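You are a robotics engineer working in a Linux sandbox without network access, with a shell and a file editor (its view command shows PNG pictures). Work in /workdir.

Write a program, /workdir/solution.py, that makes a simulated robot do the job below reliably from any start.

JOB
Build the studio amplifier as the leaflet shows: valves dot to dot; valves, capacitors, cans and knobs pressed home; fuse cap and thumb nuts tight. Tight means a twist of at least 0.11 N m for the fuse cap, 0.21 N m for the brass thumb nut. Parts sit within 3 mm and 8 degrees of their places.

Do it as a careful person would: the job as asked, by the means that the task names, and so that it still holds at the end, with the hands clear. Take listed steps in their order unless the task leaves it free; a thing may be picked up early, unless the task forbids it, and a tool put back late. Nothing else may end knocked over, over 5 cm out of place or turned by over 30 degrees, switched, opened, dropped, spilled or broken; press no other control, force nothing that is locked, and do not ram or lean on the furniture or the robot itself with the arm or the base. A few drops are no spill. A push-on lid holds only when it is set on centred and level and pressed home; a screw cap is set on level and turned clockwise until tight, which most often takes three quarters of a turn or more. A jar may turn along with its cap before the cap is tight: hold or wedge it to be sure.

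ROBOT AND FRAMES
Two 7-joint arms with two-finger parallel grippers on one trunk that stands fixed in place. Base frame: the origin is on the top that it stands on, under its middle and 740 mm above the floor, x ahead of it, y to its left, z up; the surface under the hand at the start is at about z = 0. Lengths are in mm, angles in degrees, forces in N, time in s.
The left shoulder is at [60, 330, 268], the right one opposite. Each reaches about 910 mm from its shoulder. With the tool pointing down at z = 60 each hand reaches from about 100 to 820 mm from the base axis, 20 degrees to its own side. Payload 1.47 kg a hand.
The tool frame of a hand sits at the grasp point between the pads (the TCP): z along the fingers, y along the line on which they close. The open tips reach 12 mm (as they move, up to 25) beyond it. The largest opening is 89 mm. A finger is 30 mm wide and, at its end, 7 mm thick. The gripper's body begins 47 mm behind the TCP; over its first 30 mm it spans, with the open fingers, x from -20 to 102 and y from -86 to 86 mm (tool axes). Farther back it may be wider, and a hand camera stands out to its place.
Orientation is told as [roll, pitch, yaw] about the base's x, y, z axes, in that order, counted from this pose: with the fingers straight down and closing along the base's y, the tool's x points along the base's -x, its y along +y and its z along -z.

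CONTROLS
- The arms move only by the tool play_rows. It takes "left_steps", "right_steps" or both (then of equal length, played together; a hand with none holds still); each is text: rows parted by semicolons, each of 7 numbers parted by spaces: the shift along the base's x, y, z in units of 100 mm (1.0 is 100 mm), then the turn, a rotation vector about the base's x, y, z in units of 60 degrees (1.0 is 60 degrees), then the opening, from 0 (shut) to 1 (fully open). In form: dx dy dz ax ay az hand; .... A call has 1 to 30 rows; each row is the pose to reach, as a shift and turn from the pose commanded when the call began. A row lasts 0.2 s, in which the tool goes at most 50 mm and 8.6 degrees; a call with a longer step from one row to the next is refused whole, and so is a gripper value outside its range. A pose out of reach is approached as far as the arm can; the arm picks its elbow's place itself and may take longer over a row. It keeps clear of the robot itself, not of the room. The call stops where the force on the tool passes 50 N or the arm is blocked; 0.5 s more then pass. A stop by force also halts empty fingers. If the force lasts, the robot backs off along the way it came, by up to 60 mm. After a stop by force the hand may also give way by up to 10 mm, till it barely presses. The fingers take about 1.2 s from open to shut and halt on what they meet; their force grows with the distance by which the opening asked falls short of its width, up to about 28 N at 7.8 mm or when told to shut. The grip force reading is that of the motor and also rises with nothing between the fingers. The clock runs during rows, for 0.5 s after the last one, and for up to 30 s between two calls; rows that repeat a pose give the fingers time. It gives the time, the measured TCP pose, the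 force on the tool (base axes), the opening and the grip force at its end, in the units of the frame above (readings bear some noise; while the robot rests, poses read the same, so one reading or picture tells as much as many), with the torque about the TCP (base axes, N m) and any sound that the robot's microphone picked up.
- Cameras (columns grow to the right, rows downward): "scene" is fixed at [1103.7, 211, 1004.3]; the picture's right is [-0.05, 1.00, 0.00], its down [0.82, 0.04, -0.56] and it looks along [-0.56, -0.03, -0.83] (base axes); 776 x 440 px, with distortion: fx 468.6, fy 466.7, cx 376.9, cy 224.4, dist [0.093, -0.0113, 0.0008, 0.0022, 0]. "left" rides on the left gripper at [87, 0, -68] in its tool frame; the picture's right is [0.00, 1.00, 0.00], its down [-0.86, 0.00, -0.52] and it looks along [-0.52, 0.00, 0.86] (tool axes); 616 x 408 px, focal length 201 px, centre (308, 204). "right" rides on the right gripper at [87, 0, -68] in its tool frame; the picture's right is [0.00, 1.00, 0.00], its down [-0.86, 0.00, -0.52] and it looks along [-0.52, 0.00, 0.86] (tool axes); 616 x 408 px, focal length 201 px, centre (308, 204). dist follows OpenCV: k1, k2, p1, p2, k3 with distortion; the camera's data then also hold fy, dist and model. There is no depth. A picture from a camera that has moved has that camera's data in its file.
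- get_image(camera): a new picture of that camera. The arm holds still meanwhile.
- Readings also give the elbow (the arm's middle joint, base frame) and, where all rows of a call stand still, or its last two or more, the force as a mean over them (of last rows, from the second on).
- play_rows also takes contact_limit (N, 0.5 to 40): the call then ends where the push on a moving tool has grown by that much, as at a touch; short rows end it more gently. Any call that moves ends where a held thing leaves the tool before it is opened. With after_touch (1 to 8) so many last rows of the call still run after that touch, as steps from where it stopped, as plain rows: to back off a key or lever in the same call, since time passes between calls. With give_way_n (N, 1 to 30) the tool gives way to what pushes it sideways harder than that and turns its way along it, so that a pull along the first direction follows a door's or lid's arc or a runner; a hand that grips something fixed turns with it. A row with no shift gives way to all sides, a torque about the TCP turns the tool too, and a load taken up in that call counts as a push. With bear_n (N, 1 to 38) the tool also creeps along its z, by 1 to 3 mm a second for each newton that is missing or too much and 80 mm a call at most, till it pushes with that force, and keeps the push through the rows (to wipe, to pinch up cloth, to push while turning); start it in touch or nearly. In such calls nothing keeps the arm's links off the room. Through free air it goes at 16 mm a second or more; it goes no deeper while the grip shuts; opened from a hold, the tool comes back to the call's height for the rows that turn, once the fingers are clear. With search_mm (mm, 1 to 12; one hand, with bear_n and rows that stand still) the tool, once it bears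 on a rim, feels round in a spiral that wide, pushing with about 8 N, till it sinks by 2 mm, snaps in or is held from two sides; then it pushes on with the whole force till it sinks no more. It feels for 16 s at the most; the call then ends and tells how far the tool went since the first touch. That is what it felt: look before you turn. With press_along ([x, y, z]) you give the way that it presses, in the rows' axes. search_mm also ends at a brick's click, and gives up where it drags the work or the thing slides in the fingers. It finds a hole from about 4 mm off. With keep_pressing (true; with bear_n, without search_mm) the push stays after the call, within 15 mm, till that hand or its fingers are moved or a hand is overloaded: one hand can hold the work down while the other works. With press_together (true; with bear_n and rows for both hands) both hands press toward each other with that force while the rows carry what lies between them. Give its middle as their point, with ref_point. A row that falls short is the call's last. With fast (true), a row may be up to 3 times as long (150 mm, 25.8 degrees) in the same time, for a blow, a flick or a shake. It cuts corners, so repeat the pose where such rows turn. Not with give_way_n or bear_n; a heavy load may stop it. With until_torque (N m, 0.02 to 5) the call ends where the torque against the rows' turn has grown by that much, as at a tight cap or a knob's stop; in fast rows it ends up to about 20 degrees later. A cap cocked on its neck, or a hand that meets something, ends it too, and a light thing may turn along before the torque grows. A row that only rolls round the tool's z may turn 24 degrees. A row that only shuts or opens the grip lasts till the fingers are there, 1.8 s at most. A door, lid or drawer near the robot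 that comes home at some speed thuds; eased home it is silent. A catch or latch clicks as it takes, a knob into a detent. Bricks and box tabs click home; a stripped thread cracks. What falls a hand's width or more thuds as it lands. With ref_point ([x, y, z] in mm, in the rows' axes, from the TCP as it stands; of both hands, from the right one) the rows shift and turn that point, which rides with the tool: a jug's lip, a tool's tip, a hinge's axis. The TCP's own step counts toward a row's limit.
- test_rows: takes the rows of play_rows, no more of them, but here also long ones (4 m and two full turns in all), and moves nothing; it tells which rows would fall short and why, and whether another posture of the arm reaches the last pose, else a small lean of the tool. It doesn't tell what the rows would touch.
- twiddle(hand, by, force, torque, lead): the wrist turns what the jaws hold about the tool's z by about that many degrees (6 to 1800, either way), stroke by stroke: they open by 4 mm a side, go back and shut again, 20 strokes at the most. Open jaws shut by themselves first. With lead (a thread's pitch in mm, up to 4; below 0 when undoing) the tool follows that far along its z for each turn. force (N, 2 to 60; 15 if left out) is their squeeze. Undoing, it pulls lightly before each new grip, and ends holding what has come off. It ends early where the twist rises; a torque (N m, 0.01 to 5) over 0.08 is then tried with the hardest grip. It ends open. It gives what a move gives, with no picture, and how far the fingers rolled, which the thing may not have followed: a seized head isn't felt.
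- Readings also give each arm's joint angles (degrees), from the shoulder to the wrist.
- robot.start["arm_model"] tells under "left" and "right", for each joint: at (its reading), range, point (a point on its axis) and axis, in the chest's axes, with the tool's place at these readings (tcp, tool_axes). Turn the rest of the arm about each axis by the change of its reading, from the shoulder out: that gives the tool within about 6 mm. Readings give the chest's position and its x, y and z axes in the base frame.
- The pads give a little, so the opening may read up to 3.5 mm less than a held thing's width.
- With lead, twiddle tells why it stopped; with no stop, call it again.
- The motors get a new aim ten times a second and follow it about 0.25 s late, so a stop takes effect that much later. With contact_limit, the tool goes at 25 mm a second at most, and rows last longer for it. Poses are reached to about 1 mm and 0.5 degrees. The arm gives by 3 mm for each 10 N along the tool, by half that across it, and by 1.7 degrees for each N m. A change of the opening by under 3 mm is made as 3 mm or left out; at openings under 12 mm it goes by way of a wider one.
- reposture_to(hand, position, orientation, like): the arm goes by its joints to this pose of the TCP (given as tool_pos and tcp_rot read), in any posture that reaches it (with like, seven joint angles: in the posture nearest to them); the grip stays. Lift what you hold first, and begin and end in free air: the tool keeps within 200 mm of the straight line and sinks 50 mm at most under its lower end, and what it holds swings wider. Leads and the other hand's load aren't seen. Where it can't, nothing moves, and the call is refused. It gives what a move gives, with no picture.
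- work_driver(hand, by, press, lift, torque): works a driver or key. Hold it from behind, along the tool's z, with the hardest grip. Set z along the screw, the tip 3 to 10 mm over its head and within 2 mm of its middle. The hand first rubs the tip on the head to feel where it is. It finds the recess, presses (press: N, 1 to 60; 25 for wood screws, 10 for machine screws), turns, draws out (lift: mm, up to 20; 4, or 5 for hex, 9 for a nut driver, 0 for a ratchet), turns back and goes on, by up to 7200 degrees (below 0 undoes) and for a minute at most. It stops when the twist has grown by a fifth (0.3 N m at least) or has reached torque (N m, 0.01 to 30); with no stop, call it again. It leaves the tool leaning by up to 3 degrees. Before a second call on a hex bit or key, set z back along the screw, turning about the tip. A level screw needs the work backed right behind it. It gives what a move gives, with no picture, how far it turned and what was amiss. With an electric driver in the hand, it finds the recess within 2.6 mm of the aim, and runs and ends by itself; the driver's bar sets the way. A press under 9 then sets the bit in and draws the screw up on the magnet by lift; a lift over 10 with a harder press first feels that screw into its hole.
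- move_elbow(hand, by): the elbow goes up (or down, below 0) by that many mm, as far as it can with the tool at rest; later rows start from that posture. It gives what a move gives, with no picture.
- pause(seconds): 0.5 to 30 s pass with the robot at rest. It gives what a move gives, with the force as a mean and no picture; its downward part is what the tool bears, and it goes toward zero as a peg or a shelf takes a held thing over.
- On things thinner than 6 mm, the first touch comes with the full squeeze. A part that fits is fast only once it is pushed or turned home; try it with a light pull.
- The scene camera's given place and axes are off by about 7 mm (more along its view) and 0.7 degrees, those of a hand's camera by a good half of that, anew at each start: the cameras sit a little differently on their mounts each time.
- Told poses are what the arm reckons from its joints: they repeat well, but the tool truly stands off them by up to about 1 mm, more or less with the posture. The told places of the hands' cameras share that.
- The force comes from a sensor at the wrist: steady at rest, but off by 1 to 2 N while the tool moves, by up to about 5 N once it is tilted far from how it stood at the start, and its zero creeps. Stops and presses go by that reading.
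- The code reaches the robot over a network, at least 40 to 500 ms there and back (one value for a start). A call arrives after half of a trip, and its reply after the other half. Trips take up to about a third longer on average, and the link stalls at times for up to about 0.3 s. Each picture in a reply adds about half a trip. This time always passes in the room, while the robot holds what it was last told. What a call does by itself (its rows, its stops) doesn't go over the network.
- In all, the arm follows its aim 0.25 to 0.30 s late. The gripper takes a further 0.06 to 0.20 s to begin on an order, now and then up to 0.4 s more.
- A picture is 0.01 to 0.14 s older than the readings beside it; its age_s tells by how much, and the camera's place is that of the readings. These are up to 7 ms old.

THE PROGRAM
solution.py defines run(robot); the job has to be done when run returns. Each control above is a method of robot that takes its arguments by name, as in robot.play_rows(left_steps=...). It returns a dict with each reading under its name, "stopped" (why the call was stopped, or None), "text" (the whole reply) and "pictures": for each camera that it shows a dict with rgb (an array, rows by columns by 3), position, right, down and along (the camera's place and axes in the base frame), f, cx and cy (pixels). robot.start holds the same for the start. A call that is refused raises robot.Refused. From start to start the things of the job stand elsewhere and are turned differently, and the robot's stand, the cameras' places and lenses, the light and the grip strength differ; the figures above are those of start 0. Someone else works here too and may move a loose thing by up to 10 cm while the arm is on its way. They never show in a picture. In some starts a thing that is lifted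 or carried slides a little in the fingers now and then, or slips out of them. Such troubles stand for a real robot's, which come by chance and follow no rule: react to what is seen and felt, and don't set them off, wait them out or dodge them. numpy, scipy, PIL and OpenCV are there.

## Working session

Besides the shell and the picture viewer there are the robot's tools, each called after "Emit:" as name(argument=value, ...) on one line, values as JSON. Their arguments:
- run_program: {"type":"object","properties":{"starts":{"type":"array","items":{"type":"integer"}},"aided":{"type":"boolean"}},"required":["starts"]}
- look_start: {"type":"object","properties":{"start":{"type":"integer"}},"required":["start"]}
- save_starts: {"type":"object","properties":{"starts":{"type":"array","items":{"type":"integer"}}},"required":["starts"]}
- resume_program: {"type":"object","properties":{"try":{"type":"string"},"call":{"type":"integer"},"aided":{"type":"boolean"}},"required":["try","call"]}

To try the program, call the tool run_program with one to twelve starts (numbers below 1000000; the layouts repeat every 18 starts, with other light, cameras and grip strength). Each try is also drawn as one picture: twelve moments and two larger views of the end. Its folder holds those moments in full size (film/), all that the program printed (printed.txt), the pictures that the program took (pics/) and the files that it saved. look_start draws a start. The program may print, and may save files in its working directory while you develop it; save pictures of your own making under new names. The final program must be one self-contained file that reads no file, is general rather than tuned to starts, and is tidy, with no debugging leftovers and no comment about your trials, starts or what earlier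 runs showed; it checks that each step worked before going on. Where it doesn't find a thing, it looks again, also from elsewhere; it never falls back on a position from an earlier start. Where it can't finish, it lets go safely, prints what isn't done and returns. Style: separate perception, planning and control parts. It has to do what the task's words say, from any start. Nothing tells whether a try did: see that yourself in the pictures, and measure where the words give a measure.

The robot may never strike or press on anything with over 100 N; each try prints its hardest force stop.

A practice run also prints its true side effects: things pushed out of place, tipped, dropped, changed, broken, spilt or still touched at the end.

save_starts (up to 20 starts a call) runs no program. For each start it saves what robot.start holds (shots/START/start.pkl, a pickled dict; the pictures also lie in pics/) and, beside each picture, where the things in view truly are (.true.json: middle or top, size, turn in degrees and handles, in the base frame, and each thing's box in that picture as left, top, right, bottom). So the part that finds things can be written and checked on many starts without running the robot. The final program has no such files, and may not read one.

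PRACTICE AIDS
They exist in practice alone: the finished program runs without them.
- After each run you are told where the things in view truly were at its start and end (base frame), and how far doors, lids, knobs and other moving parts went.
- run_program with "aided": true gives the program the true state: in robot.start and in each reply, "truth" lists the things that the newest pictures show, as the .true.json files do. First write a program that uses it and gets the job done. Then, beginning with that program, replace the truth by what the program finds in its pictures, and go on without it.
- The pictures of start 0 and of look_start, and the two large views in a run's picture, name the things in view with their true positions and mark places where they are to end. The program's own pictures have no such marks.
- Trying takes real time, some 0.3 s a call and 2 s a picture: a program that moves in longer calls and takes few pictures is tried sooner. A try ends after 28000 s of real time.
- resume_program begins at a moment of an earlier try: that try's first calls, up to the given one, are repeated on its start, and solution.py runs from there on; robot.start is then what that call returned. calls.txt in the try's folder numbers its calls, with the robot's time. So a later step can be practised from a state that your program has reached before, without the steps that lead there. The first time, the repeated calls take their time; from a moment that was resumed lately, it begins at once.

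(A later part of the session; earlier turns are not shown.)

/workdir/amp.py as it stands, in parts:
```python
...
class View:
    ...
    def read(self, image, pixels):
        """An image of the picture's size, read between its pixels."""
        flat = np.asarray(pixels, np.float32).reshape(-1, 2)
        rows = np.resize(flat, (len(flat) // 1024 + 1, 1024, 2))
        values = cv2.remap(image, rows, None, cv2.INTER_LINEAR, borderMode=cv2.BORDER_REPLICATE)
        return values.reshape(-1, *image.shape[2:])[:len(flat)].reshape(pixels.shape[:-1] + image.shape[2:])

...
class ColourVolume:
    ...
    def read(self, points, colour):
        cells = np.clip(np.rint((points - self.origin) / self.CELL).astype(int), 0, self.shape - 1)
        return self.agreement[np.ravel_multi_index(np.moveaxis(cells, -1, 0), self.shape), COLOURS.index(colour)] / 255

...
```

Emit:
run_program(starts=[126,127,128,129,130,131,132,133,134,135,136,137])

```text
start 126: the program ran to its end; ended at 1181 s after 685 calls; force stops 0; side effects: none; picture: runs/017_start126/film.png
truly, at the start (base frame, mm): amplifier chassis middle [400.0, 138.0, 92.0], turned 45.0 degrees; cartridge fuse middle [774.0, 350.0, 24.0], turned 37.0 degrees; valve guard middle [615.0, 420.0, 31.0], turned 37.0 degrees; can capacitor middle [251.0, -193.0, 50.0], turned 42.0 degrees; can capacitor middle [155.0, -146.0, 50.0], turned 42.0 degrees; driver valve middle [318.0, -242.0, 40.0], turned -63.0 degrees; driver valve middle [366.0, -188.0, 40.0], turned 150.0 degrees; rectifier valve middle [92.0, 63.0, 54.0], turned 133.0 degrees; output valve middle [222.0, -85.0, 65.0], turned 42.0 degrees; output valve middle [73.0, -85.0, 65.0], turned 42.0 degrees; fluted knob middle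 [677.0, 189.0, 29.0], turned 37.0 degrees; fluted knob middle [725.0, 225.0, 29.0], turned 37.0 degrees; fluted knob middle [772.0, 261.0, 29.0], turned 37.0 degrees; shield can middle [613.0, 323.0, 57.0], turned 37.0 degrees; shield can middle [693.0, 383.0, 57.0], turned 37.0 degrees; fuse cap middle [820.0, 298.0, 33.0], turned 37.0 degrees
truly, at the end (base frame, mm): amplifier chassis middle [400.0, 138.0, 92.0], turned 45.0 degrees; valve guard middle [399.0, 138.0, 160.0], turned 45.0 degrees; can capacitor middle [336.0, 170.0, 81.0], turned 45.0 degrees; can capacitor middle [375.0, 209.0, 80.0], turned 45.0 degrees; rectifier valve middle [356.0, 94.0, 90.0], turned 45.0 degrees; output valve middle [443.0, 181.0, 95.0], turned 45.0 degrees; output valve middle [399.0, 138.0, 95.0], turned 45.0 degrees; fluted knob middle [442.0, 84.0, 62.0], turned 44.0 degrees; fluted knob middle [476.0, 118.0, 62.0], turned 46.0 degrees; fluted knob middle [510.0, 152.0, 62.0], turned 45.0 degrees; shield can middle [352.0, -6.0, 87.0], turned 45.0 degrees; shield can middle [398.0, 40.0, 87.0], turned 42.0 degrees; fuse cap middle [547.0, 189.0, 81.0], turned 121.0 degrees; brass thumb nut middle [470.0, 208.0, 178.0], turned -72.0 degrees; brass thumb nut middle [329.0, 67.0, 178.0], turned -121.0 degrees; amplifier leaflet middle [449.0, 616.0, 133.0], turned 37.0 degrees
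The amplifier is built.

start 127: the program ran to its end; ended at 1281 s after 711 calls; force stops 0; side effects: none; picture: runs/017_start127/film.png
truly, at the start (base frame, mm): amplifier chassis middle [414.0, 121.0, 92.0], turned 51.0 degrees; cartridge fuse middle [784.0, 372.0, 24.0], turned 37.0 degrees; valve guard middle [624.0, 442.0, 31.0], turned 37.0 degrees; can capacitor middle [409.0, -207.0, 16.0], turned -133.0 degrees; can capacitor middle [175.0, -146.0, 50.0], turned 44.0 degrees; driver valve middle [327.0, -232.0, 40.0], turned 72.0 degrees; driver valve middle [279.0, -269.0, 40.0], turned 30.0 degrees; rectifier valve middle [156.0, 132.0, 54.0], turned -87.0 degrees; output valve middle [239.0, -83.0, 65.0], turned 44.0 degrees; output valve middle [90.0, -89.0, 65.0], turned 44.0 degrees; fluted knob middle [686.0, 211.0, 29.0], turned 37.0 degrees; fluted knob middle [734.0, 247.0, 29.0], turned 37.0 degrees; fluted knob middle [782.0, 283.0, 29.0], turned 37.0 degrees; shield can middle [623.0, 345.0, 57.0], turned 37.0 degrees; shield can middle [703.0, 405.0, 57.0], turned 37.0 degrees; fuse cap middle [830.0, 319.0, 33.0], turned 37.0 degrees
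truly, at the end (base frame, mm): amplifier chassis middle [414.0, 121.0, 92.0], turned 51.0 degrees; valve guard middle [414.0, 121.0, 160.0], turned 51.0 degrees; can capacitor middle [382.0, 190.0, 80.0], turned -129.0 degrees; can capacitor middle [347.0, 146.0, 80.0], turned 51.0 degrees; driver valve middle [422.0, 24.0, 76.0], turned 51.0 degrees; rectifier valve middle [375.0, 72.0, 90.0], turned 51.0 degrees; output valve middle [413.0, 121.0, 95.0], turned 51.0 degrees; output valve middle [452.0, 169.0, 95.0], turned 51.0 degrees; fluted knob middle [461.0, 72.0, 62.0], turned 50.0 degrees; fluted knob middle [492.0, 109.0, 62.0], turned 51.0 degrees; fluted knob middle [522.0, 146.0, 62.0], turned 51.0 degrees; shield can middle [381.0, -27.0, 87.0], turned 52.0 degrees; shield can middle [422.0, 24.0, 87.0], turned 53.0 degrees; fuse cap middle [555.0, 187.0, 81.0], turned 127.0 degrees; brass thumb nut middle [351.0, 43.0, 178.0], turned -45.0 degrees; brass thumb nut middle [477.0, 199.0, 178.0], turned -58.0 degrees
The amplifier is built.

start 128: the program ran to its end; ended at 1159 s after 654 calls; force stops 0; side effects: none; picture: runs/017_start128/film.png
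truly, at the start (base frame, mm): amplifier chassis middle [400.0, 138.0, 92.0], turned 45.0 degrees; cartridge fuse middle [809.0, 255.0, 19.0], turned 51.0 degrees; valve guard middle [591.0, 456.0, 31.0], turned 38.0 degrees; can capacitor middle [279.0, -187.0, 50.0], turned 45.0 degrees; can capacitor middle [180.0, -145.0, 50.0], turned 45.0 degrees; driver valve middle [287.0, -261.0, 40.0], turned 143.0 degrees; driver valve middle [332.0, -217.0, 40.0], turned 90.0 degrees; rectifier valve middle [130.0, 77.0, 54.0], turned -34.0 degrees; output valve middle [244.0, -81.0, 65.0], turned 45.0 degrees; output valve middle [95.0, -88.0, 65.0], turned 45.0 degrees; fluted knob middle [656.0, 226.0, 29.0], turned 38.0 degrees; fluted knob middle [703.0, 263.0, 29.0], turned 38.0 degrees; fluted knob middle [750.0, 300.0, 29.0], turned 38.0 degrees; shield can middle [590.0, 359.0, 57.0], turned 38.0 degrees; shield can middle [669.0, 420.0, 57.0], turned 38.0 degrees; fuse cap middle [798.0, 336.0, 33.0], turned 38.0 degrees
truly, at the end (base frame, mm): amplifier chassis middle [400.0, 138.0, 92.0], turned 45.0 degrees; valve guard middle [399.0, 137.0, 160.0], turned 45.0 degrees; can capacitor middle [376.0, 210.0, 80.0], turned 45.0 degrees; can capacitor middle [336.0, 170.0, 80.0], turned 45.0 degrees; rectifier valve middle [356.0, 94.0, 90.0], turned 45.0 degrees; output valve middle [443.0, 181.0, 95.0], turned 45.0 degrees; output valve middle [399.0, 138.0, 95.0], turned 45.0 degrees; fluted knob middle [442.0, 84.0, 62.0], turned 45.0 degrees; fluted knob middle [476.0, 118.0, 62.0], turned 45.0 degrees; fluted knob middle [510.0, 152.0, 62.0], turned 46.0 degrees; shield can middle [352.0, -6.0, 87.0], turned 45.0 degrees; shield can middle [398.0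, 40.0, 87.0], turned 45.0 degrees; fuse cap middle [547.0, 189.0, 81.0], turned 51.0 degrees; brass thumb nut middle [329.0, 67.0, 178.0], turned -112.0 degrees; brass thumb nut middle [470.0, 208.0, 178.0], turned -90.0 degrees; amplifier leaflet middle [355.0, 560.0, 133.0], turned 55.0 degrees
The amplifier is built.

start 129: the program ran to its end; ended at 1290 s after 733 calls; force stops 0; side effects: none; picture: runs/017_start129/film.png
truly, at the start (base frame, mm): amplifier chassis middle [400.0, 138.0, 92.0], turned 45.0 degrees; cartridge fuse middle [730.0, 402.0, 24.0], turned 54.0 degrees; valve guard middle [557.0, 423.0, 31.0], turned 54.0 degrees; can capacitor middle [322.0, -278.0, 16.0], turned -134.0 degrees; can capacitor middle [177.0, -139.0, 50.0], turned 44.0 degrees; driver valve middle [398.0, -79.0, 14.0], turned -52.0 degrees; driver valve middle [349.0, -204.0, 40.0], turned 14.0 degrees; rectifier valve middle [114.0, 91.0, 54.0], turned 116.0 degrees; output valve middle [242.0, -76.0, 65.0], turned 44.0 degrees; output valve middle [94.0, -80.0, 65.0], turned 44.0 degrees; fluted knob middle [683.0, 219.0, 29.0], turned 54.0 degrees; fluted knob middle [718.0, 268.0, 29.0], turned 54.0 degrees; fluted knob middle [754.0, 316.0, 29.0], turned 54.0 degrees; shield can middle [583.0, 329.0, 57.0], turned 54.0 degrees; shield can middle [642.0, 410.0, 57.0], turned 54.0 degrees; fuse cap middle [789.0, 365.0, 33.0], turned 54.0 degrees
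truly, at the end (base frame, mm): amplifier chassis middle [400.0, 138.0, 92.0], turned 45.0 degrees; valve guard middle [400.0, 138.0, 160.0], turned 45.0 degrees; can capacitor middle [376.0, 210.0, 80.0], turned -135.0 degrees; can capacitor middle [336.0, 170.0, 80.0], turned 45.0 degrees; rectifier valve middle [356.0, 94.0, 90.0], turned 45.0 degrees; output valve middle [443.0, 181.0, 95.0], turned 45.0 degrees; output valve middle [400.0, 138.0, 95.0], turned 45.0 degrees; fluted knob middle [442.0, 84.0, 62.0], turned 45.0 degrees; fluted knob middle [476.0, 118.0, 62.0], turned 44.0 degrees; fluted knob middle [510.0, 152.0, 62.0], turned 45.0 degrees; shield can middle [398.0, 40.0, 87.0], turned 46.0 degrees; shield can middle [352.0, -6.0, 87.0], turned 44.0 degrees; fuse cap middle [547.0, 189.0, 81.0], turned 50.0 degrees; brass thumb nut middle [329.0, 67.0, 178.0], turned 100.0 degrees; brass thumb nut middle [470.0, 208.0, 178.0], turned 139.0 degrees; amplifier leaflet middle [431.0, 634.0, 133.0], turned 37.0 degrees
The amplifier is built.

start 130: the program ran to its end; ended at 1605 s after 796 calls; force stops 0; side effects: none; picture: runs/017_start130/film.png
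truly, at the start (base frame, mm): amplifier chassis middle [400.0, 138.0, 92.0], turned 45.0 degrees; cartridge fuse middle [708.0, 161.0, 19.0], turned 56.0 degrees; valve guard middle [549.0, 424.0, 31.0], turned 47.0 degrees; can capacitor middle [370.0, -178.0, 16.0], turned 134.0 degrees; can capacitor middle [166.0, -159.0, 50.0], turned 45.0 degrees; driver valve middle [326.0, -76.0, 40.0], turned -146.0 degrees; driver valve middle [443.0, -92.0, 14.0], turned -33.0 degrees; rectifier valve middle [90.0, 69.0, 18.0], turned 47.0 degrees; output valve middle [230.0, -95.0, 65.0], turned 45.0 degrees; output valve middle [81.0, -103.0, 65.0], turned 45.0 degrees; fluted knob middle [650.0, 207.0, 29.0], turned 47.0 degrees; fluted knob middle [691.0, 251.0, 29.0], turned 47.0 degrees; fluted knob middle [732.0, 295.0, 29.0], turned 47.0 degrees; shield can middle [565.0, 328.0, 57.0], turned 47.0 degrees; shield can middle [633.0, 401.0, 57.0], turned 47.0 degrees; fuse cap middle [773.0, 339.0, 33.0], turned 47.0 degrees
truly, at the end (base frame, mm): amplifier chassis middle [400.0, 138.0, 92.0], turned 45.0 degrees; valve guard middle [400.0, 138.0, 160.0], turned 45.0 degrees; can capacitor middle [375.0, 210.0, 80.0], turned -135.0 degrees; can capacitor middle [336.0, 170.0, 80.0], turned 45.0 degrees; rectifier valve middle [356.0, 94.0, 90.0], turned 45.0 degrees; output valve middle [443.0, 181.0, 95.0], turned 45.0 degrees; output valve middle [399.0, 138.0, 95.0], turned 45.0 degrees; fluted knob middle [510.0, 152.0, 62.0], turned 45.0 degrees; fluted knob middle [476.0, 118.0, 62.0], turned 42.0 degrees; fluted knob middle [442.0, 84.0, 62.0], turned 44.0 degrees; shield can middle [398.0, 40.0, 87.0], turned 46.0 degrees; shield can middle [352.0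, -6.0, 87.0], turned 46.0 degrees; fuse cap middle [547.0, 189.0, 81.0], turned 57.0 degrees; brass thumb nut middle [329.0, 67.0, 178.0], turned 165.0 degrees; brass thumb nut middle [470.0, 209.0, 178.0], turned -175.0 degrees; amplifier leaflet middle [321.0, 574.0, 133.0], turned 36.0 degrees
Setback: the hand was stopped on its way.
The amplifier is built.

start 131: the program ran to its end; ended at 1487 s after 783 calls; force stops 0; side effects: none; picture: runs/017_start131/film.png
truly, at the start (base frame, mm): amplifier chassis middle [400.0, 138.0, 92.0], turned 45.0 degrees; cartridge fuse middle [735.0, 396.0, 24.0], turned 43.0 degrees; valve guard middle [569.0, 449.0, 31.0], turned 43.0 degrees; can capacitor middle [310.0, -249.0, 16.0], turned -49.0 degrees; can capacitor middle [164.0, -132.0, 50.0], turned 41.0 degrees; driver valve middle [372.0, -182.0, 40.0], turned 51.0 degrees; driver valve middle [316.0, -133.0, 46.0], turned 41.0 degrees; rectifier valve middle [100.0, 80.0, 54.0], turned 77.0 degrees; output valve middle [232.0, -73.0, 65.0], turned 41.0 degrees; output valve middle [84.0, -70.0, 65.0], turned 41.0 degrees; fluted knob middle [655.0, 225.0, 29.0], turned 43.0 degrees; fluted knob middle [699.0, 266.0, 29.0], turned 43.0 degrees; fluted knob middle [743.0, 307.0, 29.0], turned 43.0 degrees; shield can middle [578.0, 352.0, 57.0], turned 43.0 degrees; shield can middle [651.0, 420.0, 57.0], turned 43.0 degrees; fuse cap middle [787.0, 348.0, 33.0], turned 43.0 degrees
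truly, at the end (base frame, mm): amplifier chassis middle [400.0, 138.0, 92.0], turned 45.0 degrees; valve guard middle [400.0, 137.0, 160.0], turned 45.0 degrees; can capacitor middle [375.0, 210.0, 80.0], turned -135.0 degrees; can capacitor middle [336.0, 170.0, 80.0], turned 45.0 degrees; rectifier valve middle [356.0, 94.0, 90.0], turned 45.0 degrees; output valve middle [443.0, 181.0, 95.0], turned 45.0 degrees; output valve middle [399.0, 138.0, 95.0], turned 45.0 degrees; fluted knob middle [442.0, 84.0, 62.0], turned 45.0 degrees; fluted knob middle [476.0, 118.0, 62.0], turned 45.0 degrees; fluted knob middle [510.0, 152.0, 62.0], turned 44.0 degrees; shield can middle [398.0, 40.0, 87.0], turned 45.0 degrees; shield can middle [352.0, -6.0, 87.0], turned 44.0 degrees; fuse cap middle [547.0, 189.0, 81.0], turned 59.0 degrees; brass thumb nut middle [329.0, 67.0, 178.0], turned -104.0 degrees; brass thumb nut middle [470.0, 208.0, 178.0], turned -84.0 degrees; amplifier leaflet middle [397.0, 604.0, 133.0], turned 34.0 degrees
The amplifier is built.

start 132: the program ran to its end; ended at 1487 s after 822 calls; force stops 0; side effects: none; picture: runs/017_start132/film.png
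truly, at the start (base frame, mm): amplifier chassis middle [400.0, 138.0, 92.0], turned 45.0 degrees; cartridge fuse middle [771.0, 372.0, 24.0], turned 31.0 degrees; valve guard middle [621.0, 459.0, 31.0], turned 31.0 degrees; can capacitor middle [271.0, -175.0, 50.0], turned 45.0 degrees; can capacitor middle [172.0, -133.0, 50.0], turned 45.0 degrees; driver valve middle [293.0, -300.0, 14.0], turned -133.0 degrees; driver valve middle [334.0, -223.0, 40.0], turned -141.0 degrees; rectifier valve middle [169.0, 141.0, 54.0], turned -173.0 degrees; output valve middle [235.0, -69.0, 65.0], turned 45.0 degrees; output valve middle [87.0, -77.0, 65.0], turned 45.0 degrees; fluted knob middle [656.0, 222.0, 29.0], turned 31.0 degrees; fluted knob middle [708.0, 253.0, 29.0], turned 31.0 degrees; fluted knob middle [760.0, 283.0, 29.0], turned 31.0 degrees; shield can middle [608.0, 362.0, 57.0], turned 31.0 degrees; shield can middle [694.0, 413.0, 57.0], turned 31.0 degrees; fuse cap middle [811.0, 314.0, 33.0], turned 31.0 degrees
truly, at the end (base frame, mm): amplifier chassis middle [399.0, 138.0, 92.0], turned 45.0 degrees; valve guard middle [398.0, 138.0, 160.0], turned 45.0 degrees; can capacitor middle [375.0, 210.0, 80.0], turned -135.0 degrees; can capacitor middle [336.0, 170.0, 80.0], turned 45.0 degrees; rectifier valve middle [355.0, 94.0, 90.0], turned 45.0 degrees; output valve middle [443.0, 181.0, 95.0], turned 45.0 degrees; output valve middle [399.0, 138.0, 95.0], turned 45.0 degrees; fluted knob middle [442.0, 84.0, 62.0], turned 44.0 degrees; fluted knob middle [510.0, 152.0, 62.0], turned 44.0 degrees; fluted knob middle [476.0, 118.0, 62.0], turned 46.0 degrees; shield can middle [352.0, -6.0, 87.0], turned 46.0 degrees; shield can middle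 [398.0, 40.0, 87.0], turned 52.0 degrees; fuse cap middle [547.0, 189.0, 81.0], turned 57.0 degrees; brass thumb nut middle [329.0, 67.0, 178.0], turned -92.0 degrees; brass thumb nut middle [470.0, 209.0, 178.0], turned -121.0 degrees; amplifier leaflet middle [436.0, 639.0, 133.0], turned 25.0 degrees
Setback: the capacitor slipped out of the fingers.
Setback: there is no room to put the rectifier valve in as it is held.
The amplifier is built.

start 133: the program ran to its end; ended at 1569 s after 843 calls; force stops 0; side effects: none; picture: runs/017_start133/film.png
truly, at the start (base frame, mm): amplifier chassis middle [400.0, 138.0, 92.0], turned 45.0 degrees; cartridge fuse middle [763.0, 399.0, 24.0], turned 40.0 degrees; valve guard middle [600.0, 460.0, 31.0], turned 40.0 degrees; can capacitor middle [303.0, -299.0, 16.0], turned -138.0 degrees; can capacitor middle [182.0, -139.0, 50.0], turned 42.0 degrees; driver valve middle [223.0, -237.0, 46.0], turned 42.0 degrees; driver valve middle [334.0, -136.0, 46.0], turned 42.0 degrees; rectifier valve middle [126.0, 94.0, 54.0], turned -35.0 degrees; output valve middle [249.0, -79.0, 65.0], turned 42.0 degrees; output valve middle [100.0, -78.0, 65.0], turned 42.0 degrees; fluted knob middle [675.0, 233.0, 29.0], turned 40.0 degrees; fluted knob middle [721.0, 271.0, 29.0], turned 40.0 degrees; fluted knob middle [766.0, 310.0, 29.0], turned 40.0 degrees; shield can middle [604.0, 362.0, 57.0], turned 40.0 degrees; shield can middle [680.0, 427.0, 57.0], turned 40.0 degrees; fuse cap middle [812.0, 349.0, 33.0], turned 40.0 degrees
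truly, at the end (base frame, mm): amplifier chassis middle [400.0, 138.0, 92.0], turned 45.0 degrees; valve guard middle [399.0, 137.0, 160.0], turned 45.0 degrees; can capacitor middle [376.0, 210.0, 80.0], turned 45.0 degrees; can capacitor middle [336.0, 170.0, 80.0], turned 45.0 degrees; rectifier valve middle [356.0, 94.0, 90.0], turned 45.0 degrees; output valve middle [443.0, 181.0, 95.0], turned 45.0 degrees; output valve middle [400.0, 138.0, 95.0], turned 45.0 degrees; fluted knob middle [510.0, 152.0, 62.0], turned 45.0 degrees; fluted knob middle [442.0, 84.0, 62.0], turned 46.0 degrees; fluted knob middle [476.0, 118.0, 62.0], turned 46.0 degrees; shield can middle [398.0, 40.0, 87.0], turned 44.0 degrees; shield can middle [352.0, -6.0, 87.0], turned 45.0 degrees; fuse cap middle [547.0, 189.0, 81.0], turned 68.0 degrees; brass thumb nut middle [470.0, 208.0, 178.0], turned 108.0 degrees; brass thumb nut middle [329.0, 67.0, 178.0], turned 51.0 degrees; amplifier leaflet middle [369.0, 606.0, 133.0], turned 48.0 degrees
The amplifier is built.

start 134: the program ran to its end; ended at 1317 s after 722 calls; force stops 0; side effects: none; picture: runs/017_start134/film.png
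truly, at the start (base frame, mm): amplifier chassis middle [400.0, 138.0, 92.0], turned 45.0 degrees; cartridge fuse middle [809.0, 272.0, 19.0], turned 89.0 degrees; valve guard middle [584.0, 421.0, 31.0], turned 57.0 degrees; can capacitor middle [279.0, -187.0, 50.0], turned 45.0 degrees; can capacitor middle [180.0, -145.0, 50.0], turned 45.0 degrees; driver valve middle [226.0, -240.0, 46.0], turned 45.0 degrees; driver valve middle [308.0, -251.0, 40.0], turned 23.0 degrees; rectifier valve middle [120.0, 25.0, 54.0], turned -134.0 degrees; output valve middle [244.0, -81.0, 65.0], turned 45.0 degrees; output valve middle [95.0, -88.0, 65.0], turned 45.0 degrees; fluted knob middle [720.0, 224.0, 29.0], turned 57.0 degrees; fluted knob middle [753.0, 274.0, 29.0], turned 57.0 degrees; fluted knob middle [786.0, 324.0, 29.0], turned 57.0 degrees; shield can middle [615.0, 328.0, 57.0], turned 57.0 degrees; shield can middle [670.0, 412.0, 57.0], turned 57.0 degrees; fuse cap middle [819.0, 375.0, 33.0], turned 57.0 degrees
truly, at the end (base frame, mm): amplifier chassis middle [400.0, 138.0, 92.0], turned 45.0 degrees; valve guard middle [399.0, 137.0, 160.0], turned 45.0 degrees; can capacitor middle [375.0, 210.0, 80.0], turned 45.0 degrees; can capacitor middle [336.0, 170.0, 80.0], turned 45.0 degrees; rectifier valve middle [356.0, 94.0, 90.0], turned 45.0 degrees; output valve middle [443.0, 181.0, 95.0], turned 45.0 degrees; output valve middle [399.0, 137.0, 95.0], turned 45.0 degrees; fluted knob middle [442.0, 84.0, 62.0], turned 46.0 degrees; fluted knob middle [476.0, 118.0, 62.0], turned 45.0 degrees; fluted knob middle [510.0, 152.0, 62.0], turned 45.0 degrees; shield can middle [352.0, -6.0, 87.0], turned 50.0 degrees; shield can middle [398.0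, 40.0, 87.0], turned 46.0 degrees; fuse cap middle [547.0, 189.0, 81.0], turned 126.0 degrees; brass thumb nut middle [470.0, 208.0, 178.0], turned -41.0 degrees; brass thumb nut middle [329.0, 67.0, 178.0], turned -62.0 degrees; amplifier leaflet middle [369.0, 556.0, 133.0], turned 50.0 degrees
Setback: the arm falls short.
The amplifier is built.

start 135: the program ran to its end; ended at 1412 s after 739 calls; force stops 0; side effects: none; picture: runs/017_start135/film.png
truly, at the start (base frame, mm): amplifier chassis middle [400.0, 138.0, 92.0], turned 45.0 degrees; cartridge fuse middle [779.0, 384.0, 24.0], turned 44.0 degrees; valve guard middle [613.0, 435.0, 31.0], turned 44.0 degrees; can capacitor middle [300.0, -266.0, 16.0], turned 115.0 degrees; can capacitor middle [175.0, -131.0, 50.0], turned 42.0 degrees; driver valve middle [347.0, -202.0, 40.0], turned -14.0 degrees; driver valve middle [387.0, -153.0, 40.0], turned -135.0 degrees; rectifier valve middle [151.0, 104.0, 54.0], turned 70.0 degrees; output valve middle [242.0, -71.0, 65.0], turned 42.0 degrees; output valve middle [93.0, -71.0, 65.0], turned 42.0 degrees; fluted knob middle [701.0, 212.0, 29.0], turned 44.0 degrees; fluted knob middle [744.0, 254.0, 29.0], turned 44.0 degrees; fluted knob middle [788.0, 295.0, 29.0], turned 44.0 degrees; shield can middle [622.0, 338.0, 57.0], turned 44.0 degrees; shield can middle [695.0, 407.0, 57.0], turned 44.0 degrees; fuse cap middle [831.0, 337.0, 33.0], turned 44.0 degrees
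truly, at the end (base frame, mm): amplifier chassis middle [400.0, 138.0, 92.0], turned 45.0 degrees; valve guard middle [400.0, 137.0, 160.0], turned 45.0 degrees; can capacitor middle [375.0, 210.0, 80.0], turned 45.0 degrees; can capacitor middle [335.0, 170.0, 80.0], turned 45.0 degrees; rectifier valve middle [356.0, 94.0, 90.0], turned 45.0 degrees; output valve middle [400.0, 137.0, 95.0], turned 45.0 degrees; output valve middle [443.0, 182.0, 95.0], turned 45.0 degrees; fluted knob middle [442.0, 84.0, 62.0], turned 45.0 degrees; fluted knob middle [476.0, 118.0, 62.0], turned 44.0 degrees; fluted knob middle [510.0, 152.0, 62.0], turned 46.0 degrees; shield can middle [352.0, -6.0, 87.0], turned 46.0 degrees; shield can middle [398.0, 40.0, 87.0], turned 46.0 degrees; fuse cap middle [547.0, 189.0, 81.0], turned 131.0 degrees; brass thumb nut middle [329.0, 67.0, 178.0], turned -111.0 degrees; brass thumb nut middle [470.0, 209.0, 178.0], turned -88.0 degrees; amplifier leaflet middle [429.0, 570.0, 133.0], turned 51.0 degrees
The amplifier is built.

start 136: the program ran to its end; ended at 1684 s after 932 calls; force stops 0; side effects: none; picture: runs/017_start136/film.png
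truly, at the start (base frame, mm): amplifier chassis middle [400.0, 138.0, 92.0], turned 45.0 degrees; cartridge fuse middle [755.0, 369.0, 24.0], turned 33.0 degrees; valve guard middle [602.0, 451.0, 31.0], turned 33.0 degrees; can capacitor middle [268.0, -11.0, 37.0], turned -68.0 degrees; can capacitor middle [168.0, -153.0, 50.0], turned 47.0 degrees; driver valve middle [330.0, -230.0, 40.0], turned 142.0 degrees; driver valve middle [359.0, -190.0, 40.0], turned 49.0 degrees; rectifier valve middle [121.0, 87.0, 54.0], turned -113.0 degrees; output valve middle [230.0, -88.0, 65.0], turned 47.0 degrees; output valve middle [81.0, -99.0, 65.0], turned 47.0 degrees; fluted knob middle [645.0, 216.0, 29.0], turned 33.0 degrees; fluted knob middle [696.0, 248.0, 29.0], turned 33.0 degrees; fluted knob middle [746.0, 281.0, 29.0], turned 33.0 degrees; shield can middle [593.0, 354.0, 57.0], turned 33.0 degrees; shield can middle [677.0, 408.0, 57.0], turned 33.0 degrees; fuse cap middle [797.0, 313.0, 33.0], turned 33.0 degrees
truly, at the end (base frame, mm): amplifier chassis middle [400.0, 138.0, 92.0], turned 45.0 degrees; valve guard middle [399.0, 137.0, 160.0], turned 45.0 degrees; can capacitor middle [375.0, 210.0, 80.0], turned 45.0 degrees; can capacitor middle [336.0, 170.0, 81.0], turned 45.0 degrees; rectifier valve middle [356.0, 94.0, 90.0], turned 45.0 degrees; output valve middle [443.0, 181.0, 95.0], turned 45.0 degrees; output valve middle [399.0, 138.0, 95.0], turned 45.0 degrees; fluted knob middle [442.0, 84.0, 62.0], turned 45.0 degrees; fluted knob middle [476.0, 118.0, 62.0], turned 45.0 degrees; fluted knob middle [510.0, 152.0, 62.0], turned 46.0 degrees; shield can middle [352.0, -6.0, 87.0], turned 45.0 degrees; shield can middle [398.0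, 40.0, 87.0], turned 46.0 degrees; fuse cap middle [547.0, 189.0, 81.0], turned 53.0 degrees; brass thumb nut middle [470.0, 209.0, 178.0], turned -98.0 degrees; brass thumb nut middle [329.0, 67.0, 178.0], turned 15.0 degrees; amplifier leaflet middle [389.0, 627.0, 133.0], turned 45.0 degrees
Setback: the thumb nut slipped out of the fingers.
Setback: the hand was stopped on its way.
The amplifier is built.

start 137: the program ran to its end; ended at 1201 s after 691 calls; force stops 0; side effects: none; picture: runs/017_start137/film.png
truly, at the start (base frame, mm): amplifier chassis middle [400.0, 138.0, 92.0], turned 45.0 degrees; cartridge fuse middle [746.0, 358.0, 24.0], turned 41.0 degrees; valve guard middle [582.0, 417.0, 31.0], turned 41.0 degrees; can capacitor middle [279.0, -187.0, 50.0], turned 45.0 degrees; can capacitor middle [180.0, -145.0, 50.0], turned 45.0 degrees; driver valve middle [226.0, -240.0, 46.0], turned 45.0 degrees; driver valve middle [332.0, -134.0, 46.0], turned 45.0 degrees; rectifier valve middle [123.0, 81.0, 54.0], turned -143.0 degrees; output valve middle [244.0, -81.0, 65.0], turned 45.0 degrees; output valve middle [358.0, -202.0, 59.0], turned -146.0 degrees; fluted knob middle [659.0, 190.0, 29.0], turned 41.0 degrees; fluted knob middle [705.0, 230.0, 29.0], turned 41.0 degrees; fluted knob middle [750.0, 269.0, 29.0], turned 41.0 degrees; shield can middle [587.0, 320.0, 57.0], turned 41.0 degrees; shield can middle [663.0, 385.0, 57.0], turned 41.0 degrees; fuse cap middle [795.0, 308.0, 33.0], turned 41.0 degrees
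truly, at the end (base frame, mm): amplifier chassis middle [400.0, 138.0, 92.0], turned 45.0 degrees; valve guard middle [400.0, 138.0, 160.0], turned 45.0 degrees; can capacitor middle [336.0, 170.0, 80.0], turned 45.0 degrees; can capacitor middle [375.0, 210.0, 80.0], turned 45.0 degrees; rectifier valve middle [356.0, 94.0, 90.0], turned 45.0 degrees; output valve middle [443.0, 181.0, 95.0], turned 45.0 degrees; output valve middle [400.0, 138.0, 95.0], turned 45.0 degrees; fluted knob middle [476.0, 118.0, 62.0], turned 44.0 degrees; fluted knob middle [442.0, 84.0, 62.0], turned 44.0 degrees; fluted knob middle [510.0, 152.0, 62.0], turned 45.0 degrees; shield can middle [398.0, 40.0, 87.0], turned 46.0 degrees; shield can middle [352.0, -6.0, 87.0], turned 47.0 degrees; fuse cap middle [547.0, 189.0, 81.0], turned 57.0 degrees; brass thumb nut middle [329.0, 67.0, 178.0], turned 136.0 degrees; brass thumb nut middle [470.0, 209.0, 178.0], turned -83.0 degrees; amplifier leaflet middle [370.0, 520.0, 133.0], turned 58.0 degrees
The amplifier is built.
```

```bash
cd /workdir; ls runs/017_start130 | head; head -5 runs/017_start130/calls.txt | cut -c1-300; for s in 130 134 136; do echo == $s; grep -n -i "block\|stop\|short\|thud\|crack" runs/017_start$s/calls.txt | cut -c1-260 | grep -v "as was asked" | head -30; done
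```

```text
calls.txt
film
film.png
pics
printed.txt
solution.py
1 3.6 s play_rows
2 6.1 s play_rows
3 7.8 s play_rows
4 10.3 s play_rows
5 12.8 s play_rows
== 130
== 134
== 136
```

View /workdir/runs/017_start136/film.png

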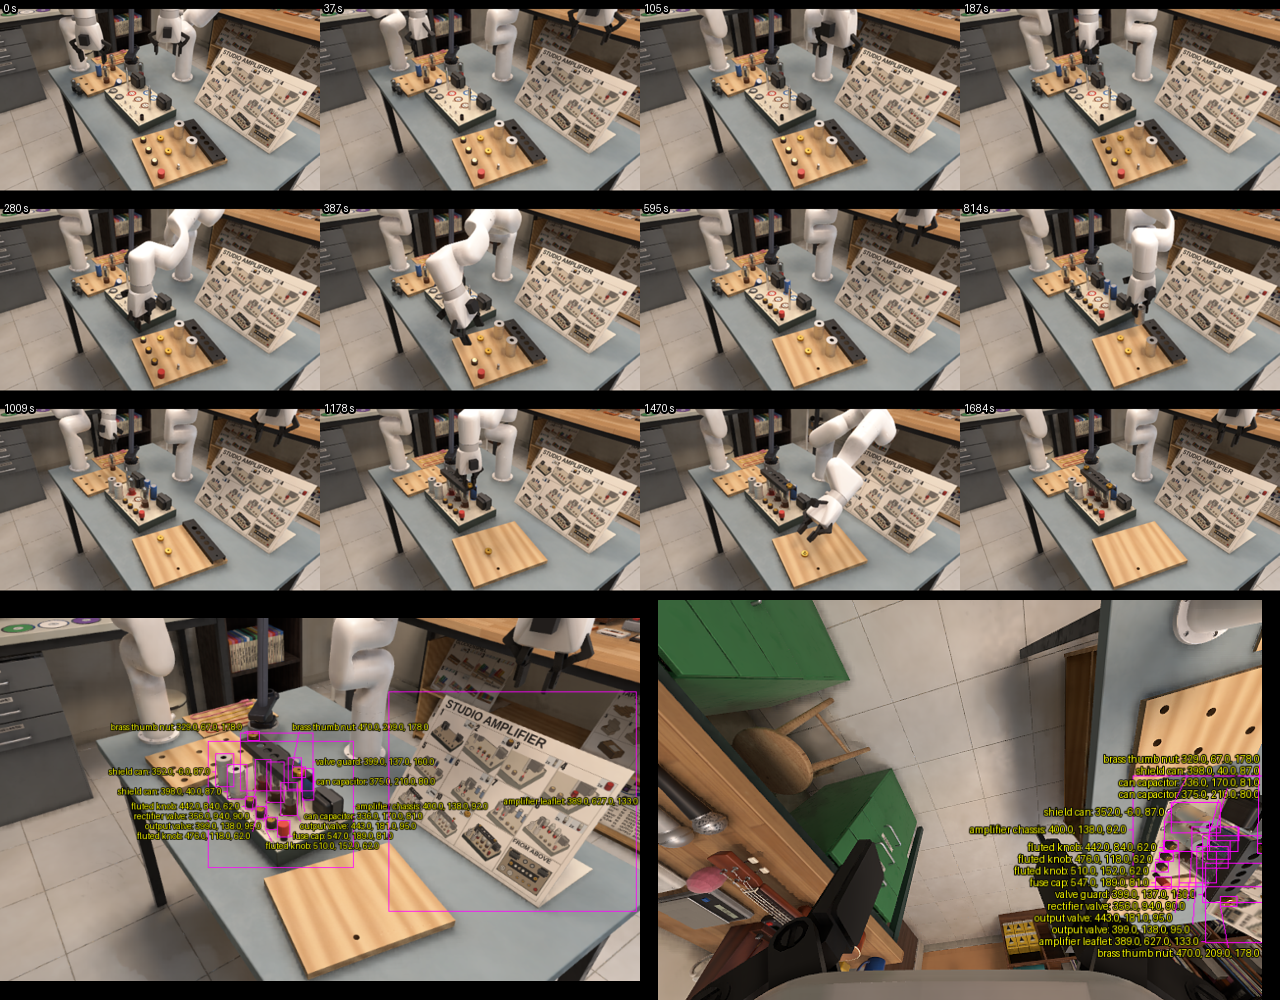

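```bash
cd /workdir && grep -l "stopped on its way\|falls short" runs/01[2-6]_*/log.txt; grep -B3 "stopped on its way\|falls short" runs/01[3-6]_*/log.txt | cut -c1-420 | head -60; ls runs/017_start130/pics | wc -l;  ls runs/017_start130/pics | head -8; cat runs/017_start130/pics/$(ls runs/017_start130/pics | grep json | sed -n 5p)
```

```text
runs/012_start71/log.txt
runs/015_start112/log.txt
runs/015_start112/log.txt-STEP capacitor (-22, 68) cpu66
runs/015_start112/log.txt-GRASP capacitor left from tilt0 [ 165.7 -158.8   49.5] spin-240 pitch0 cost8.0 open47 socket
runs/015_start112/log.txt-  #237 t479 l play19 fast p[ 178.  -156.5  229.8] h-196.8 l0.4 F[-0.7  0.   0.2] T[0.01, -0.07, 0.01] w47.7 q[ 37   8  41 110  -6  65  64] ['stopped in row 16: the arm was blocked (arm near the other arm)']
runs/015_start112/log.txt:!! Setback: the hand was stopped on its way.
262
000_left.json
000_left.png
000_right.json
000_right.png
000_scene.json
000_scene.png
008_right.json
008_right.png
{"position": [562.0, 132.5, 360.3], "right": [-0.2643, -0.9645, -0.001], "down": [-0.8239, 0.2251, 0.5201], "along": [-0.5014, 0.1382, -0.8541], "f": 200.9, "cx": 308.0, "cy": 204.0, "age_s": 0.052}
```

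```bash
cd /workdir && cat runs/017_start130/printed.txt; for s in 130 134 136; do echo == $s; awk '{printf "%s ", ($4=="play_rows"?"p":$4=="get_image"?"I"$1:"R"$1)} END{print ""}' runs/017_start$s/calls.txt | tr -d ' ' | fold -w 220; done
```

```text
Setback: the hand was stopped on its way.
The amplifier is built.
== 130
pppppI6pI8pI10pI12pI14pR16pI18pI20pI22pI24pI26ppppR31ppppI36pI38pI40pI42pI44ppI47pI49pI51pI53pI55pppI59pR61pI63ppI66pI68pR70pI72ppI75ppI78pR80pI82pI84pR86ppR89pI91pI93ppI96pI98pppppI104pI106ppppppppI115ppI118pI120ppI123p
I125pppppI131pI133ppppppppI142ppppI147ppR150pI152pI154ppI157pI159pppppI165pI167ppppppppI176pppppppppI186pppppppppI196ppppppppI205ppI208pppppppI216pI218ppppppI225pI227ppppppI234ppI237pppppppppppppppppppppppppppppppppppppp
pppppppppR285pI287ppppppI294pI296pppppppppppppI310pppppI316pI318ppppppR325pI327pI329ppI332pI334ppppppR341pI343pR345ppI348pI350ppppppppppppI363pR365pI367ppI370pI372pppppppR380pI382pI384pppppppppppI396ppppppR403pI405pR407p
I409pI411ppppppR418pI420pI422ppI425pI427ppppppR434pI436pI438ppppppppppppI451pppppR457pI459pI461ppppppppppppI474pppppI480pI482pppppppppppppI496pppppI502pR504pI506pI508ppppppI515pR517ppI520pI522ppppppI529pI531pppppppppppR5
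43pI545pI547ppI550pI552pppppR558pI560pI562ppppppppppppI575ppI578pI580pI582ppppppI589pI591ppppppppppppppI606pppppI612pI614pI616ppI619ppppppI626pppppI632pppI636pppppppppppppppppppppppppppppppppppppppppppppppppppppppppppppp
pppppppppppppI712pppppI718ppI721ppppppppppppppppppppppppppppppppppppppppppppppppppppppppppppppppppppppppppp
== 134
pppI4pI6pI8pI10pR12pI14ppI17pI19pI21pI23pI25ppppppI32pI34pI36pR38pI40pI42ppI45pI47pI49pI51pR53pI55pI57pI59ppI62pI64pppppI70pI72ppppppppI81ppR84pI86pI88ppI91pI93pppppppI101pI103ppppppppI112ppR115pI117pI119ppI122pI124ppppp
ppI132pI134pppppppI142pI144ppI147pI149pppppI155pI157ppppppppI166ppI169pppppI175pI177pppppI183pI185pppppI191ppI194ppppppppppppppppppppppppppppppppppppppppppppppppR243pI245pppppI251pI253ppppppppppI264pppppI270pI272pppppppp
pppI284pI286ppI289pI291pppppI297pI299pI301pppppppppppppI315pI317pI319ppppppppI328pppppI334pI336ppppppI343pI345ppI348pI350pppppI356pI358pppppppppppR370pppI374pppppI380pI382ppppppppppppR395pI397pppppI403pI405pppppppppppppI
419pR421pI423ppI426pR428pI430ppppppI437pI439ppppppppppI450pI452ppI455pI457pppppppI465pI467ppppppppppppI480pI482pR484pI486pI488pppppI494pI496pppppppppppppR510ppI513ppppppI520pI522pI524ppI527pppppppI535pppppI541ppppI546ppp
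ppppppppppppppppppppppppppppppppppppppppppppppppppppppppppppppppppppppppppppI626pppppI632pppI636ppppppppppppppppppppppppppppppppppppppppppppppppppppppppppppppppppppppppppppppppppppR721p
== 136
pR2pppI6pI8pI10pI12pI14pR16pI18pI20pI22pI24pI26ppppR31ppppI36pI38pI40pR42pI44pI46ppI49pI51pI53pI55pR57pI59ppI62pI64pR66pI68pI70pI72ppI75pI77pI79pI81pI83ppppppI90pI92pI94pI96pI98pR100pI102pI104pI106pI108pI110pR112ppR115pI
117pI119pI121pI123pI125pR127pI129pI131ppI134ppI137pI139ppI142pI144ppppppppR153pI155pI157ppppppppI166pppI170pI172ppI175pI177ppppppI184pI186ppppppppI195pppI199pI201ppI204pI206pppppI212pI214ppppppppI223ppI226ppppppI233pI235
ppppppI242pI244ppppppI251ppI254ppppppppppppppppppppppppppppppppppppppppppppppI301pppppR307pI309pI311ppppppppppppR324pI326pppppppI334pI336pppppppI344pI346ppI349pI351pppppppR359ppI362ppI365pI367ppppppppppppI380pI382ppI385p
I387pppppI393pI395ppppppppppppI408pI410ppI413pI415pppppI421pI423pppppppppppppI437pppppI443pI445pppppppppppR457pI459pppppppI467pI469pppppppppppppI483pR485pI487pR489pI491pR493pI495ppppppI502pI504pppppppppppI516pI518ppI521p
I523ppppppI530pI532ppppppppppppI545pI547pR549pI551pI553pppppI559pI561pppppppppppppI575pppppI581pI583pI585ppI588ppppppI595ppppppI602pI604pppppppppppppppppppppppppppppppppppppppppppppppppppppppppppppppppppppppppppppppppppp
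ppppppI695pppppppppppR707pI709pI711pI713pI715pI717pR719pI721pI723pI725pI727pI729ppppR734ppppI739pI741pI743pI745pI747ppI750pI752pI754pI756pI758pR760pI762pI764ppI767ppppR772pI774ppppppI781pI783pI785ppppppI792pI794ppI797ppR
800pI802pppppI808pI810ppppppI817pI819pR821pI823pI825ppppppI832ppI835ppppppppppppppppppppppppppppppppppppppppppppppppppppppppppppppppppppppppppppppppppppppppppppppppp
```

```bash
cd /workdir && cp solution.py final_017.py && md5sum solution.py && cat amp.py devhook.py > solution.py && python3 -c "import ast;ast.parse(open('solution.py').read())"
```

```text
a6f9d220c21e48e47da954b384fa3f2d  solution.py
```

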